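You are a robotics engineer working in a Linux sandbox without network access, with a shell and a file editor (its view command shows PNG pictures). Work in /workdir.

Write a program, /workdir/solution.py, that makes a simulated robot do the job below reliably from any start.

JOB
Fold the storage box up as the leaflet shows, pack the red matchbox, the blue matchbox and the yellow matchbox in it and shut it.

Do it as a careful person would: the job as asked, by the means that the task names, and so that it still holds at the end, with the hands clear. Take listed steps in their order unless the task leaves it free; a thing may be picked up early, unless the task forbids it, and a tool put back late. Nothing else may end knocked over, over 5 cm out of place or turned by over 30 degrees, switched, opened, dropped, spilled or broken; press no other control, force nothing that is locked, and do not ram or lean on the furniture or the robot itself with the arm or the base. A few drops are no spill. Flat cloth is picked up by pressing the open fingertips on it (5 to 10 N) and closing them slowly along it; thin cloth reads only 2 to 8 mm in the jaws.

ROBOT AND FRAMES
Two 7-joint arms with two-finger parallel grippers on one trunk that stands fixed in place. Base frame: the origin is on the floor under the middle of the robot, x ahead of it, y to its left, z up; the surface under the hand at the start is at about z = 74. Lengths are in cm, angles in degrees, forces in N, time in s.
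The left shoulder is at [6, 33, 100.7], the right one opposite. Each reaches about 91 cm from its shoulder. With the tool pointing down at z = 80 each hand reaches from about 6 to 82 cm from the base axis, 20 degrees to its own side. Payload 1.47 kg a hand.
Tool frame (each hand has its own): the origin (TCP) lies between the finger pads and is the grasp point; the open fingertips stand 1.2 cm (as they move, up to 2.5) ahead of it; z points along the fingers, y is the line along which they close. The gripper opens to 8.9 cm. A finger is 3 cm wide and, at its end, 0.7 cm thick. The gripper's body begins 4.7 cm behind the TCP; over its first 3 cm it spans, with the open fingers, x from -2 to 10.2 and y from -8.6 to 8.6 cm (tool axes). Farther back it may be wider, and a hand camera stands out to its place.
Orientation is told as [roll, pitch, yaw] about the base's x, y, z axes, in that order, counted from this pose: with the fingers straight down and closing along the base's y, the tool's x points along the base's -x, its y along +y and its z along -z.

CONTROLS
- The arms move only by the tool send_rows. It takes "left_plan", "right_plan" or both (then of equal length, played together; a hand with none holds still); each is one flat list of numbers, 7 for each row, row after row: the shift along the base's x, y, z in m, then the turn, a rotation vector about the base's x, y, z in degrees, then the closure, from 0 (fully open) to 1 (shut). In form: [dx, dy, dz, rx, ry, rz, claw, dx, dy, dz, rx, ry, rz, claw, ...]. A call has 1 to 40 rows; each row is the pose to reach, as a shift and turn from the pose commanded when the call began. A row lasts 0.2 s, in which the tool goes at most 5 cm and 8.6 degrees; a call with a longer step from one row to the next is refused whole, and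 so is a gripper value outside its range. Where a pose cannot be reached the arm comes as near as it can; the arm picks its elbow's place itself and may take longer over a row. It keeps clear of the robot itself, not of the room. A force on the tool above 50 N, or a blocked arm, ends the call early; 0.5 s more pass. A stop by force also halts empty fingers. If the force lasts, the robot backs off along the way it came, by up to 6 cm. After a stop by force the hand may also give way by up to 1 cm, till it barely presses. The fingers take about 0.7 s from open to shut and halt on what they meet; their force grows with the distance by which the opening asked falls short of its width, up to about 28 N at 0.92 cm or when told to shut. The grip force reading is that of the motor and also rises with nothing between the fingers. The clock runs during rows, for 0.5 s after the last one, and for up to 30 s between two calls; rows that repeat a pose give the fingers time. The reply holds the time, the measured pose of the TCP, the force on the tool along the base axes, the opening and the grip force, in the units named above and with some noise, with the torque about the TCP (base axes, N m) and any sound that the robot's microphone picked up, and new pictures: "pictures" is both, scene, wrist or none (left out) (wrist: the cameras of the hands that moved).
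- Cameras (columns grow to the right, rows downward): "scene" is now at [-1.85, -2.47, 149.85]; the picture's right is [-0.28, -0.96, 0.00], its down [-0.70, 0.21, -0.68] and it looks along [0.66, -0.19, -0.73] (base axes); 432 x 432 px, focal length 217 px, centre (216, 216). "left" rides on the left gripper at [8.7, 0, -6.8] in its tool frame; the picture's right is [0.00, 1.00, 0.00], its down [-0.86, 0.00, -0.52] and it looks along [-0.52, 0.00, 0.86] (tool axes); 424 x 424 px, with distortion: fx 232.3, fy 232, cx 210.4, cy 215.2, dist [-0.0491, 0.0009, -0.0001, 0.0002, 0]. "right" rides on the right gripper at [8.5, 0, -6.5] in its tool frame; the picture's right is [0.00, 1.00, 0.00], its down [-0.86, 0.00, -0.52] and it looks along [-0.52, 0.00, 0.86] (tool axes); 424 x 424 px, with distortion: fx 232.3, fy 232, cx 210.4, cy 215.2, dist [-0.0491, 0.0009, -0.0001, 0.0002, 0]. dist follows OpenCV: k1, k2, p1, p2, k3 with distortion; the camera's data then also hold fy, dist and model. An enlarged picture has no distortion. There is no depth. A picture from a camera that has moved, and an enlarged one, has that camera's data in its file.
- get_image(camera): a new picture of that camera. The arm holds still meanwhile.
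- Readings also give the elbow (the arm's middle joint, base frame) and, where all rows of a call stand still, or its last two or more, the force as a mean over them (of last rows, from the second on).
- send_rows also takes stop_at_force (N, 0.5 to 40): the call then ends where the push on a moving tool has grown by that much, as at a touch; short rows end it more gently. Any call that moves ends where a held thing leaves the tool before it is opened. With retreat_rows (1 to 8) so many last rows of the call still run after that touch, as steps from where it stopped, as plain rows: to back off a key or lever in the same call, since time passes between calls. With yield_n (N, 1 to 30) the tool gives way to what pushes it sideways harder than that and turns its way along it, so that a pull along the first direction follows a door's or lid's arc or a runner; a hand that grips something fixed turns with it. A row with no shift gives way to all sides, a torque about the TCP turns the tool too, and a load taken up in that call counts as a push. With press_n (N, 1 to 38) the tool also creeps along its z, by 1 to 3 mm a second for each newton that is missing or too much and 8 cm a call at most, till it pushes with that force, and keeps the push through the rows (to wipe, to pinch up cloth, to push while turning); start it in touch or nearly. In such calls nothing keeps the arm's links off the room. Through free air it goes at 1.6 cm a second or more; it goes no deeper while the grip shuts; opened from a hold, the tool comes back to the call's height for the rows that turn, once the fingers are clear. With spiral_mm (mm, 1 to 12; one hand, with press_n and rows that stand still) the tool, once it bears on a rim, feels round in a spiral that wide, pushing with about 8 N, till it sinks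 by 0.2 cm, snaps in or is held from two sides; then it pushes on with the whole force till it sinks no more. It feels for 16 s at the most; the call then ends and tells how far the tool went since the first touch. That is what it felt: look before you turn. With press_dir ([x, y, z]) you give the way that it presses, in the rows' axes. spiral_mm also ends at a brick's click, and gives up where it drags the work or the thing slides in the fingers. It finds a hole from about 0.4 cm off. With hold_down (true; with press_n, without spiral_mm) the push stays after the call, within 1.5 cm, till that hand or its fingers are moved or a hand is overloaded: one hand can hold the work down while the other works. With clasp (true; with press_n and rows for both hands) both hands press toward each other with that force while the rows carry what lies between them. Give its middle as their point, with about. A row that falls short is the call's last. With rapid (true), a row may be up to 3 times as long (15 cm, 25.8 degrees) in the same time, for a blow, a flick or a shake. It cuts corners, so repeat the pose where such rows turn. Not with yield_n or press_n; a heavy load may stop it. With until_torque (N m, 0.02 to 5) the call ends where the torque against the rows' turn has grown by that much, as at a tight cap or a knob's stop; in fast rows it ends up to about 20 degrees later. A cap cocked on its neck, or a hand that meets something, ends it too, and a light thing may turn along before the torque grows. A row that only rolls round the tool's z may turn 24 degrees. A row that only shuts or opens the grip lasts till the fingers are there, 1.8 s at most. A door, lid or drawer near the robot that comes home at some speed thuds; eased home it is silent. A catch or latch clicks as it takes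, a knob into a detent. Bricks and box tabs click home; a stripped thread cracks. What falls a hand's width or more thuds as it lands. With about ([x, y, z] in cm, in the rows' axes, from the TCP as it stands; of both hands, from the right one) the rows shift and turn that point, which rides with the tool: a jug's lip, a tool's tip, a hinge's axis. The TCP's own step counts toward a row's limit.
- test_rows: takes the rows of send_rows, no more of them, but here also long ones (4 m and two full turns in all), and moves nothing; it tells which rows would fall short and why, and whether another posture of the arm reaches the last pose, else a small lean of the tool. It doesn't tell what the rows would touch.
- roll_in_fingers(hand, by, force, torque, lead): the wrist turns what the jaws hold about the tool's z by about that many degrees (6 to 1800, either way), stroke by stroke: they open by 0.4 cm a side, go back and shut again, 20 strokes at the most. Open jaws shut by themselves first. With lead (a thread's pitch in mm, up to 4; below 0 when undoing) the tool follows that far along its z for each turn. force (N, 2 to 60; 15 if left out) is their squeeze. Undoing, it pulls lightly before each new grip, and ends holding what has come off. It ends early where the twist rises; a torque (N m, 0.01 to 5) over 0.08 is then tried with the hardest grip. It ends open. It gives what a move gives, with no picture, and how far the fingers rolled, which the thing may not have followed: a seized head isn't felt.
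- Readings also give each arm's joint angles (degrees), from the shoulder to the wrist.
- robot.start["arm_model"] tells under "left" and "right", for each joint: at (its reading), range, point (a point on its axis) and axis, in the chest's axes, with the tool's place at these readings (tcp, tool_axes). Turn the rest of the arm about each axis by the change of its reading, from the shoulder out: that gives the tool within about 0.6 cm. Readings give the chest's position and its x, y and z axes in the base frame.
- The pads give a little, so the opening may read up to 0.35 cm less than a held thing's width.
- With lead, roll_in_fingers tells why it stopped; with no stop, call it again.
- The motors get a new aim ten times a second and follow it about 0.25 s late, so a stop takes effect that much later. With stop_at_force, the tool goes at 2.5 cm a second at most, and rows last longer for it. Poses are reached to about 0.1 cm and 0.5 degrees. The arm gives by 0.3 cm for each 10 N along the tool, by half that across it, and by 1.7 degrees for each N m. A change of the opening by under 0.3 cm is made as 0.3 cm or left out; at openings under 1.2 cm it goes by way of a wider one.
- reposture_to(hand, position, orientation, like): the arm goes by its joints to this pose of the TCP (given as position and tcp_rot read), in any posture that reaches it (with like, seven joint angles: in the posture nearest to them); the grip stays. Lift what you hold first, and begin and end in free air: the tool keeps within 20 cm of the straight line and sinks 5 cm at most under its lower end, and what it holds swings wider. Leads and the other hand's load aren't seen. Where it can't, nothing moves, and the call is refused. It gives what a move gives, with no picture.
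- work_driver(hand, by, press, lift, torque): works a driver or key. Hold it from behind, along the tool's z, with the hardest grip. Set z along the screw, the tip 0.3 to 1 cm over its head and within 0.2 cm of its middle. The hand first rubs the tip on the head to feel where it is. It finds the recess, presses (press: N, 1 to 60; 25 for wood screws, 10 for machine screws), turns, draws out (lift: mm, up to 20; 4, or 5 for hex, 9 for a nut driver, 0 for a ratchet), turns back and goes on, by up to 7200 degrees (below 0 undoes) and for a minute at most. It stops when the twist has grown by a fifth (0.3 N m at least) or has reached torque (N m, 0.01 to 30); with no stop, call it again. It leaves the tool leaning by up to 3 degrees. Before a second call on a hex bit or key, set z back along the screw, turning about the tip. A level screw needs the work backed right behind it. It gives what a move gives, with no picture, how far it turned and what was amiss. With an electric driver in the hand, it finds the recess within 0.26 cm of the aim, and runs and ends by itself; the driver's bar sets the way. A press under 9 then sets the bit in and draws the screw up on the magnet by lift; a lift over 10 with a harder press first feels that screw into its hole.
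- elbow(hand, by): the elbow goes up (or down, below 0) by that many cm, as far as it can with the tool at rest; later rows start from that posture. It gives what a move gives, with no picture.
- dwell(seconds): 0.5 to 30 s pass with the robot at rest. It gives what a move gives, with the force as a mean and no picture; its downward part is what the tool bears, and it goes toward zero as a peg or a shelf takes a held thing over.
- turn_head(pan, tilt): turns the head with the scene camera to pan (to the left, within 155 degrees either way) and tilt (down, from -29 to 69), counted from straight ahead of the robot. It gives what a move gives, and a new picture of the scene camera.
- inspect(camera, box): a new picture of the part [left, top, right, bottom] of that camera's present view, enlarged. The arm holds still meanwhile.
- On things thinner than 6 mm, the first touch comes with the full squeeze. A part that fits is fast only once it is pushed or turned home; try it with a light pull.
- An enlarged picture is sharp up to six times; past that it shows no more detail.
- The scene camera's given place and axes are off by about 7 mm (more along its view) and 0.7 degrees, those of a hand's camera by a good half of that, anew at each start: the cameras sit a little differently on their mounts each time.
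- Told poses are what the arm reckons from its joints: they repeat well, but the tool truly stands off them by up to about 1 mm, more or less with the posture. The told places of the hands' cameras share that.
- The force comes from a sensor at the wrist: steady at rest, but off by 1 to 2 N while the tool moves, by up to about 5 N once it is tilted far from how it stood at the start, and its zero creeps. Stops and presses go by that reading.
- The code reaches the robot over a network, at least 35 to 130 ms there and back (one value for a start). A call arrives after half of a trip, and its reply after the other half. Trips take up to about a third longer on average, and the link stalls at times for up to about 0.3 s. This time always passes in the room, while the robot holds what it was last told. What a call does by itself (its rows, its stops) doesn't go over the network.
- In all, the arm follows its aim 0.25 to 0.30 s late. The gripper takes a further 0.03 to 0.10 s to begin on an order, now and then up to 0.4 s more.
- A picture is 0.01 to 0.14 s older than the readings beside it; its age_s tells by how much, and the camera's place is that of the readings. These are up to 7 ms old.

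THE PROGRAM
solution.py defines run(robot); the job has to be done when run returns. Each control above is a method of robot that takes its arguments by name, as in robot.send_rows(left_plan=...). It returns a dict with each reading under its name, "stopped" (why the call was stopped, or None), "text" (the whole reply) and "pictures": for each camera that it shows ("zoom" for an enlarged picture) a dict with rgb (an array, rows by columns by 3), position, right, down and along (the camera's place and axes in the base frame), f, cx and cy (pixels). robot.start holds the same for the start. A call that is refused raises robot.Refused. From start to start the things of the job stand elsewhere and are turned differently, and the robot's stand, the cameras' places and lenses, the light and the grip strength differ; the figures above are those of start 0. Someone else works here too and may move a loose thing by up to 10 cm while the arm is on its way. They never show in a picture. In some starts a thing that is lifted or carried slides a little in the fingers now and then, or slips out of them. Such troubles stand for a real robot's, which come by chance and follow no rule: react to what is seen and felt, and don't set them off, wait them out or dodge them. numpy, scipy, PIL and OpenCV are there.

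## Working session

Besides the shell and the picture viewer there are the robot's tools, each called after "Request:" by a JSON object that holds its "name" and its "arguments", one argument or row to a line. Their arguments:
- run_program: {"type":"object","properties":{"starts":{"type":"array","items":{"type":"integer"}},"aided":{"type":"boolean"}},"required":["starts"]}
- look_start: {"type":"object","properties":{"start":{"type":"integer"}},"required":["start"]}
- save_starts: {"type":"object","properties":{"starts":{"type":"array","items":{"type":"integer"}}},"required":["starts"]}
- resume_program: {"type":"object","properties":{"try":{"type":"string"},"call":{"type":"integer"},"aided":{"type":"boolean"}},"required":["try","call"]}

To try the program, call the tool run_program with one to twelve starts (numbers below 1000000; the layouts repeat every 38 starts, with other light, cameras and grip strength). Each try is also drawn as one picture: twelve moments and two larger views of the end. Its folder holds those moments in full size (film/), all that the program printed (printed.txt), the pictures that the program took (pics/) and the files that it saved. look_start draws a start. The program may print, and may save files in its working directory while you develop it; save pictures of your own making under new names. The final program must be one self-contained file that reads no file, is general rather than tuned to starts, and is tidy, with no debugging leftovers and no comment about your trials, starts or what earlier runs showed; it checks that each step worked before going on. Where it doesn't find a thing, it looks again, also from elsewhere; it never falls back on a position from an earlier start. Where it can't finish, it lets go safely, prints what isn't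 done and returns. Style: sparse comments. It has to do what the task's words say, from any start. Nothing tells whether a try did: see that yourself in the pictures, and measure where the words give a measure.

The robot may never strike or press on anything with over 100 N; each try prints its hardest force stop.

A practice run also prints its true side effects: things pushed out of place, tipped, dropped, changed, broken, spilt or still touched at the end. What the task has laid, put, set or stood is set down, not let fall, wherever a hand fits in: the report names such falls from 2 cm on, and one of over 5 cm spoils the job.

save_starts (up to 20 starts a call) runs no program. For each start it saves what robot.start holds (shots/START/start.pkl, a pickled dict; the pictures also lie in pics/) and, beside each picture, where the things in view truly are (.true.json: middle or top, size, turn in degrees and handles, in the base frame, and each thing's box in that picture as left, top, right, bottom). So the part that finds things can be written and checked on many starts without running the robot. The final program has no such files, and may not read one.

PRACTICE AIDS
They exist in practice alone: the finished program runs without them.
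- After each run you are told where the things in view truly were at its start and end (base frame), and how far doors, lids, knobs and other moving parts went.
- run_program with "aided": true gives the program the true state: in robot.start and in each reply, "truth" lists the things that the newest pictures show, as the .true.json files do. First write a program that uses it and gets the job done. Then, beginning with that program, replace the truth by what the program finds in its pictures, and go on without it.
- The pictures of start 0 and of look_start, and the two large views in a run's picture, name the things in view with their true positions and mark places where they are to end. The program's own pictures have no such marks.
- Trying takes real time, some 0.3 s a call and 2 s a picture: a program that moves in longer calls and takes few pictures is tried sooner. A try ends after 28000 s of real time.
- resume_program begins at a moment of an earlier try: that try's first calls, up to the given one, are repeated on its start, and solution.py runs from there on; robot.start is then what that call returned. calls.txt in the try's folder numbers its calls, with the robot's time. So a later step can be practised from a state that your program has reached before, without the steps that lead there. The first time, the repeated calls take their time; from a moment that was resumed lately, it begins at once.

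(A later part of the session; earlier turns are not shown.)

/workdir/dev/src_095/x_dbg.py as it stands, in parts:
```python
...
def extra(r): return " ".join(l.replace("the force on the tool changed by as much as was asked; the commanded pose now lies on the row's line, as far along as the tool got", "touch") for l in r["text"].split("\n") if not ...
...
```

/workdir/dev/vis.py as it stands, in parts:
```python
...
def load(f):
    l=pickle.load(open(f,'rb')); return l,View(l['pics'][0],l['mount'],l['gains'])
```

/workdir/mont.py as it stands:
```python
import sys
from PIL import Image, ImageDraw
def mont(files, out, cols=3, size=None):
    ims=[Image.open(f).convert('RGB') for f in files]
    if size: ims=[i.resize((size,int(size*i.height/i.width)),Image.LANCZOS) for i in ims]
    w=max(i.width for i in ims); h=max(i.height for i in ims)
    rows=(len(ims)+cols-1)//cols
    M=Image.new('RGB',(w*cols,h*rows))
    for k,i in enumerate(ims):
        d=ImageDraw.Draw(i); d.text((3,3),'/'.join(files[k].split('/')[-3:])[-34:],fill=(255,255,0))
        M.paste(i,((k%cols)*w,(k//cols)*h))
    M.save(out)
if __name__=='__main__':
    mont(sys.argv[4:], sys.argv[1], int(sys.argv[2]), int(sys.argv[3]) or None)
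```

View /workdir/tmp/packed096.png

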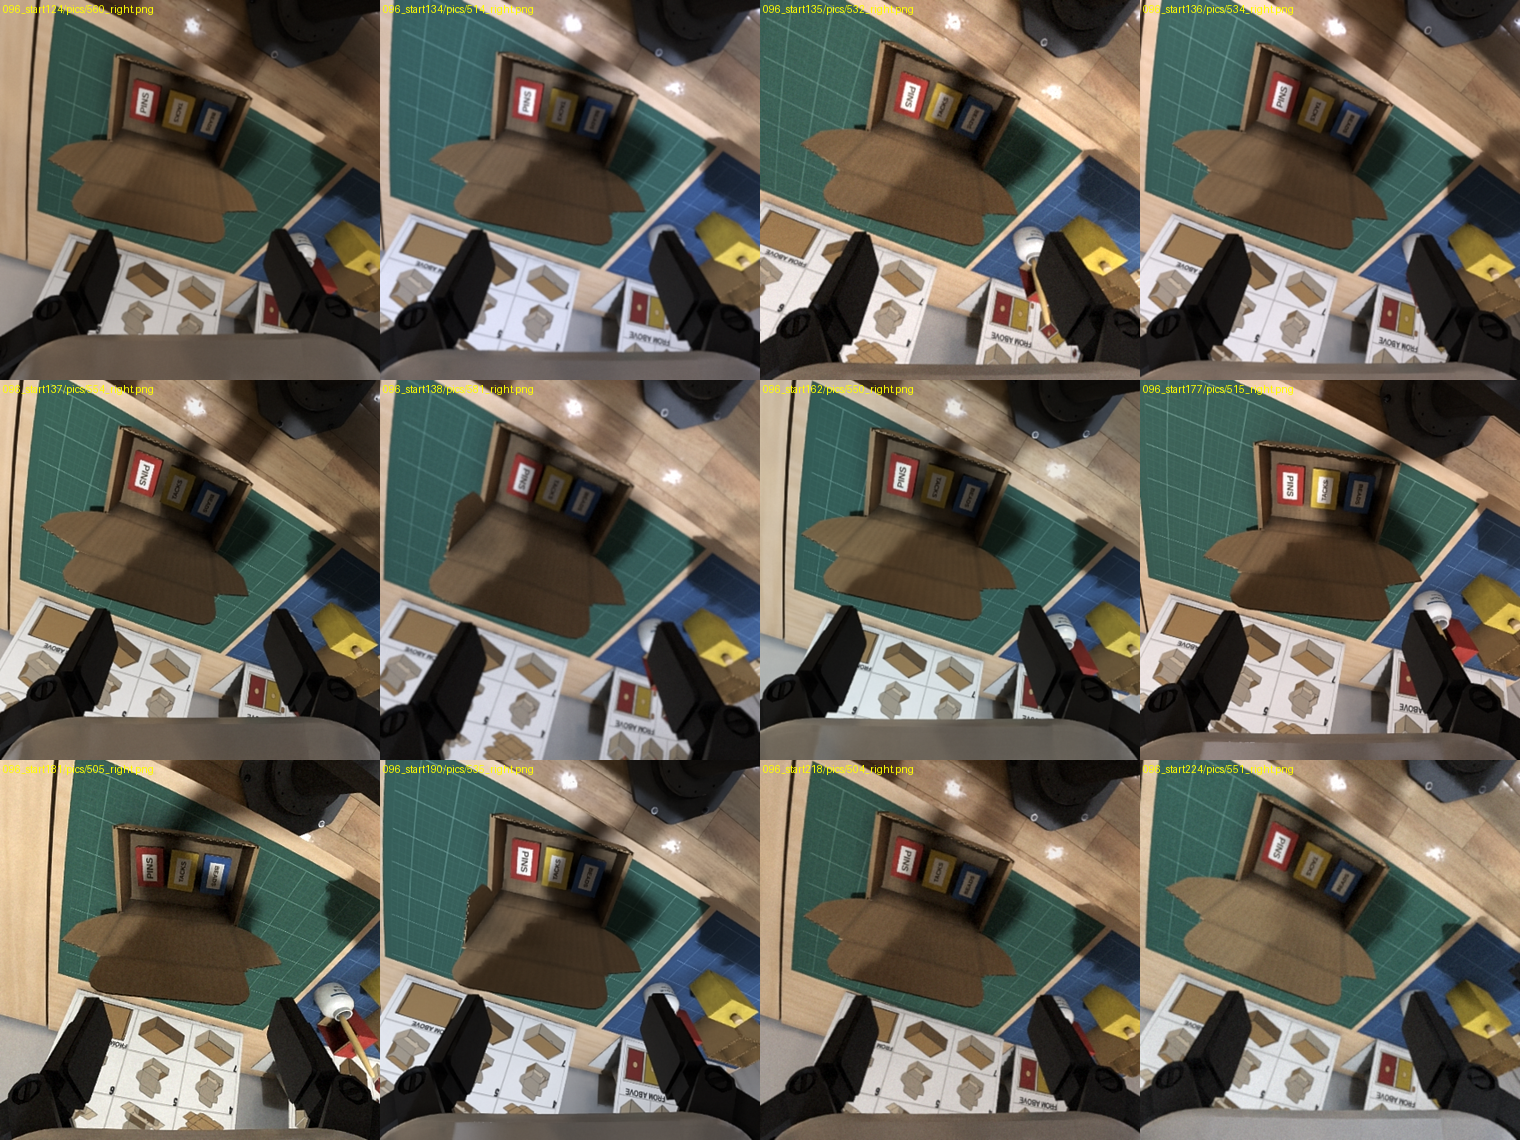

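View /workdir/tmp/last096.png

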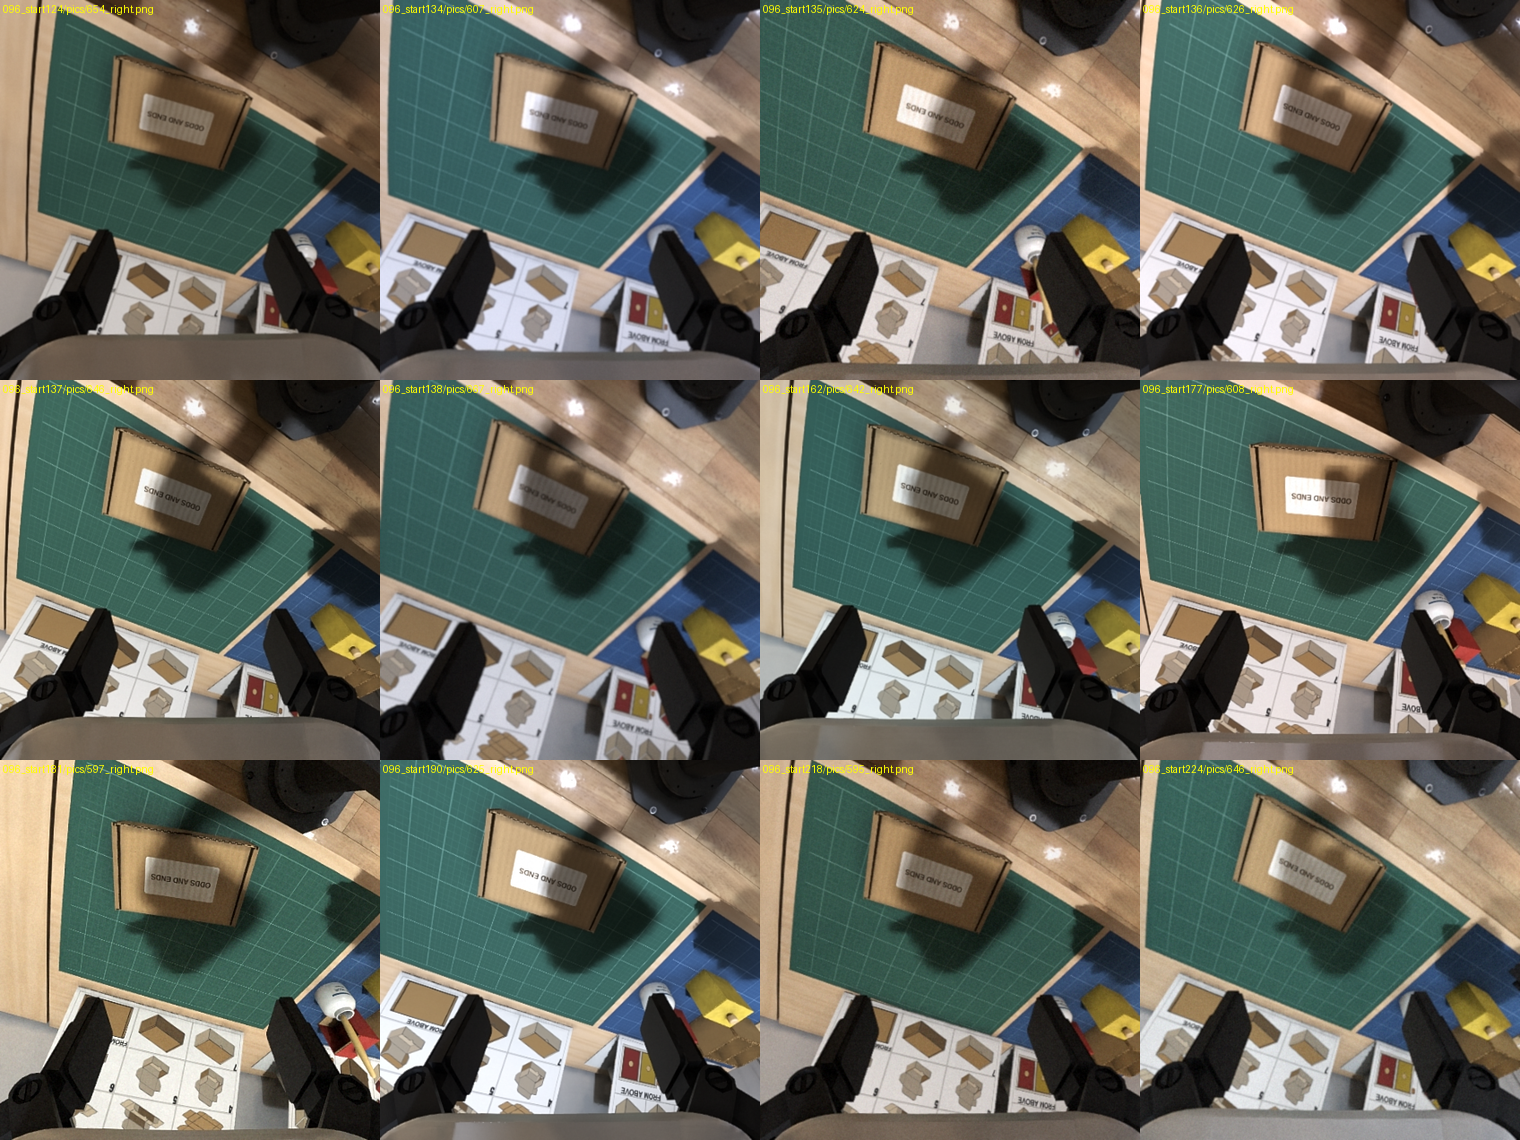

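```bash
cd /workdir; python - <<'E'
import glob, json, numpy as np
from mont import mont
S=[124,134,135,136,137,138,162,177,181,190,218,224]
for s in S:
    f=sorted(glob.glob(f'runs/096_start{s}/pics/*_right.png'))
    z=[json.load(open(p[:-3]+'json'))['position'] for p in f]
    # L: close-up before a grip or after a set-down, h: look from higher up
    print(s,len(f),''.join('L' if p[2]<90 else 'h' for p in z))
f=sorted(glob.glob('runs/096_start124/pics/*_right.png'))
mont(f[-20:-4],'tmp/p124.png',6,260)
E
cmp solution.py runs/096_start124/solution.py && echo same; grep -n "#" solution.py | head -60; grep -n "open(\|truth\|pickle\|imwrite\|\.save(" solution.py; wc -l solution.py
```

```text
124 46 hhhhhLLLLhhhhhhLLhhhhhhhhhhhhhhLhLhLhhhhLhhhhh
134 42 hhhhLLhhhLLhhhhLLhhhhhhhhhhhhhLhLhLhLhhhhh
135 39 hhhhLLLLhhhhLLhhhhhhhhhhhhhhhLhLhLhhhhh
136 45 hhhhhLhhhLLLLhhhhhhLLhhhhhhhhhhhhhhLhLhLhhhhh
137 45 hhhhLLhhhhLLhhhhhhLLhhhhhhhhhhhhhhhLhLhLhhhhh
138 48 hhhhhhhhhhLLhhLLhhhhLLhhhhhhhhhhhhhhhLhLhLhhhhhh
162 44 hhhhhLLLhLLhhhhhhhLLhhhhhhhhhhhhhhLhLhLhhhhh
177 39 hhhhLLLLhhhhLLhhhhhhhhhhhhhhhLhLhLhhhhh
181 38 hhhhLLLLhhhhhLLhhhhhhhhhhhhhLhLhLhhhhh
190 41 hhhhhLLLLhhhhLLhhhhhhhhhhhhhhhLhLhLhhhhhh
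218 39 hhhhLLLhLLhhhhLLhhhhhhhhhhhhhLhLhLhhhhh
224 46 hhhhhhhhhLLhhLLhhLLhhhhhhhhhhhhhhhLhLhLhLhhhhh
same
62:# ---------------------------------------------------------------- hands
265:# ---------------------------------------------------------------- the card
312:# ---------------------------------------------------------------- seeing
424:        if colour == 'blue':  # the neighbouring mat is blue, too
435:    front = mat.edge - (2 if near[1] > mat.right else 16)  # the side table runs on toward the robot
557:    if locked:  # a locked side holds the front and the back upright
578:# ---------------------------------------------------------------- poses at the box
664:# ---------------------------------------------------------------- the job
822:        # the left wrist has to stay off the trunk, off the right arm and short of its roll limit
895:            if end > 0:  # lean away from the lid's wing
911:        if s > 0:  # lifting the lid bends this wing into the side wall's way
938:        if first:  # the back wall has to be kept upright till one side is locked
1018:        arms.go('right', raised(arms.pose['right'], 9.5), on_lid(box, 30, 9.5, 2.5))  # over the lid, even if it sprang back
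1027:        pivot = 0, np.clip(41 - box.origin[0], 3.5, 9), 0  # near the shoulder an outward stroke digs in
1070:        return abs(y) < 8 and abs(x) < (14 if y > 3 else 11)  # the lid's wings stand out farther than the walls
1100:        force = 3 + max(float(arms.force('right')[2]), 0)  # the sensor of a tilted hand reads a force in free air
1118:        if start[0] > mat.back + 6.5 and start[1] > mat.left - 4:  # straight out of the gap between the leaflets
1362 solution.py
```

View /workdir/tmp/p124.png

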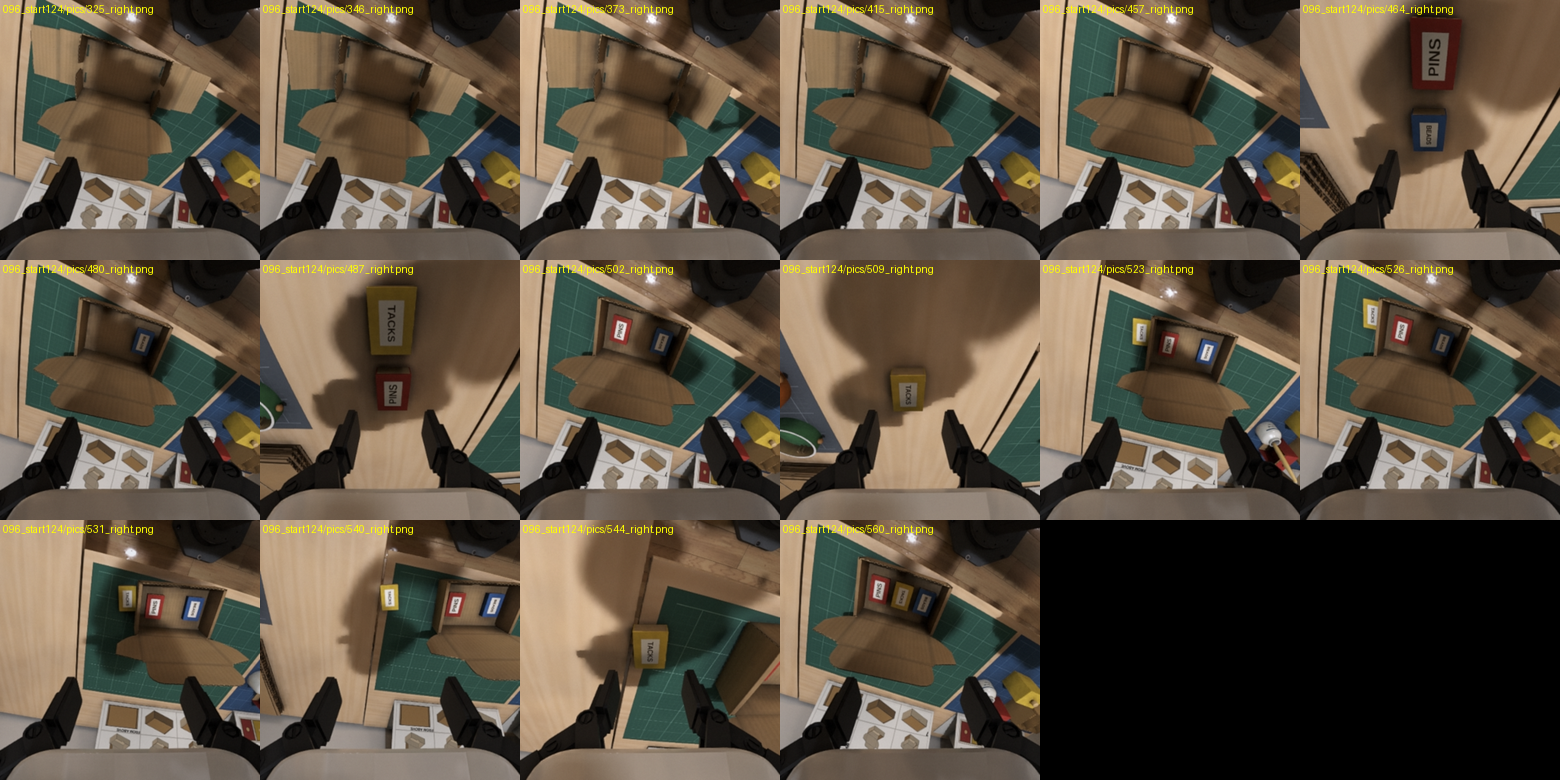

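```bash
cd /workdir; python - <<'E'
import glob
from mont import mont
g=lambda s: sorted(glob.glob(f'runs/096_start{s}/pics/*_right.png'))
mont(g(134)[-12:-4]+g(224)[-12:-4]+g(162)[4:12]+g(218)[3:11]+g(136)[4:12],'tmp/extra.png',8,220)
E
```

```text
(no output)
```

View /workdir/tmp/extra.png

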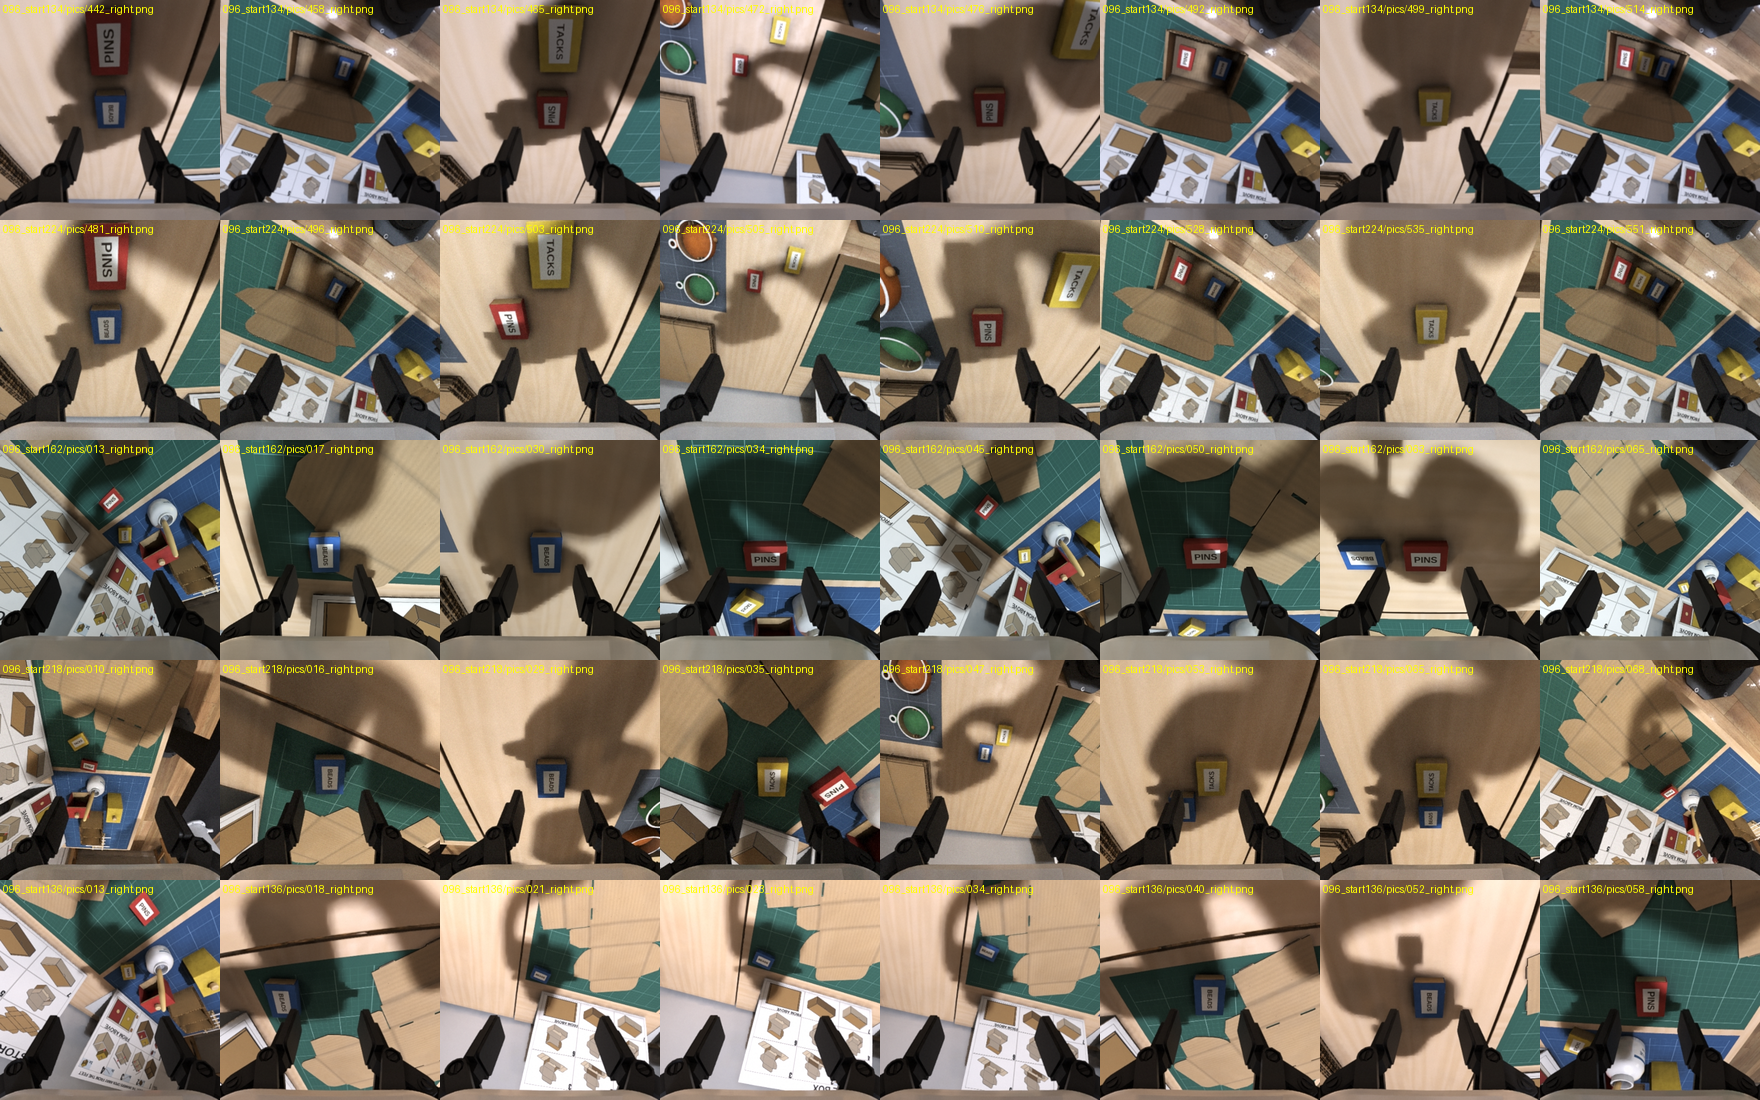

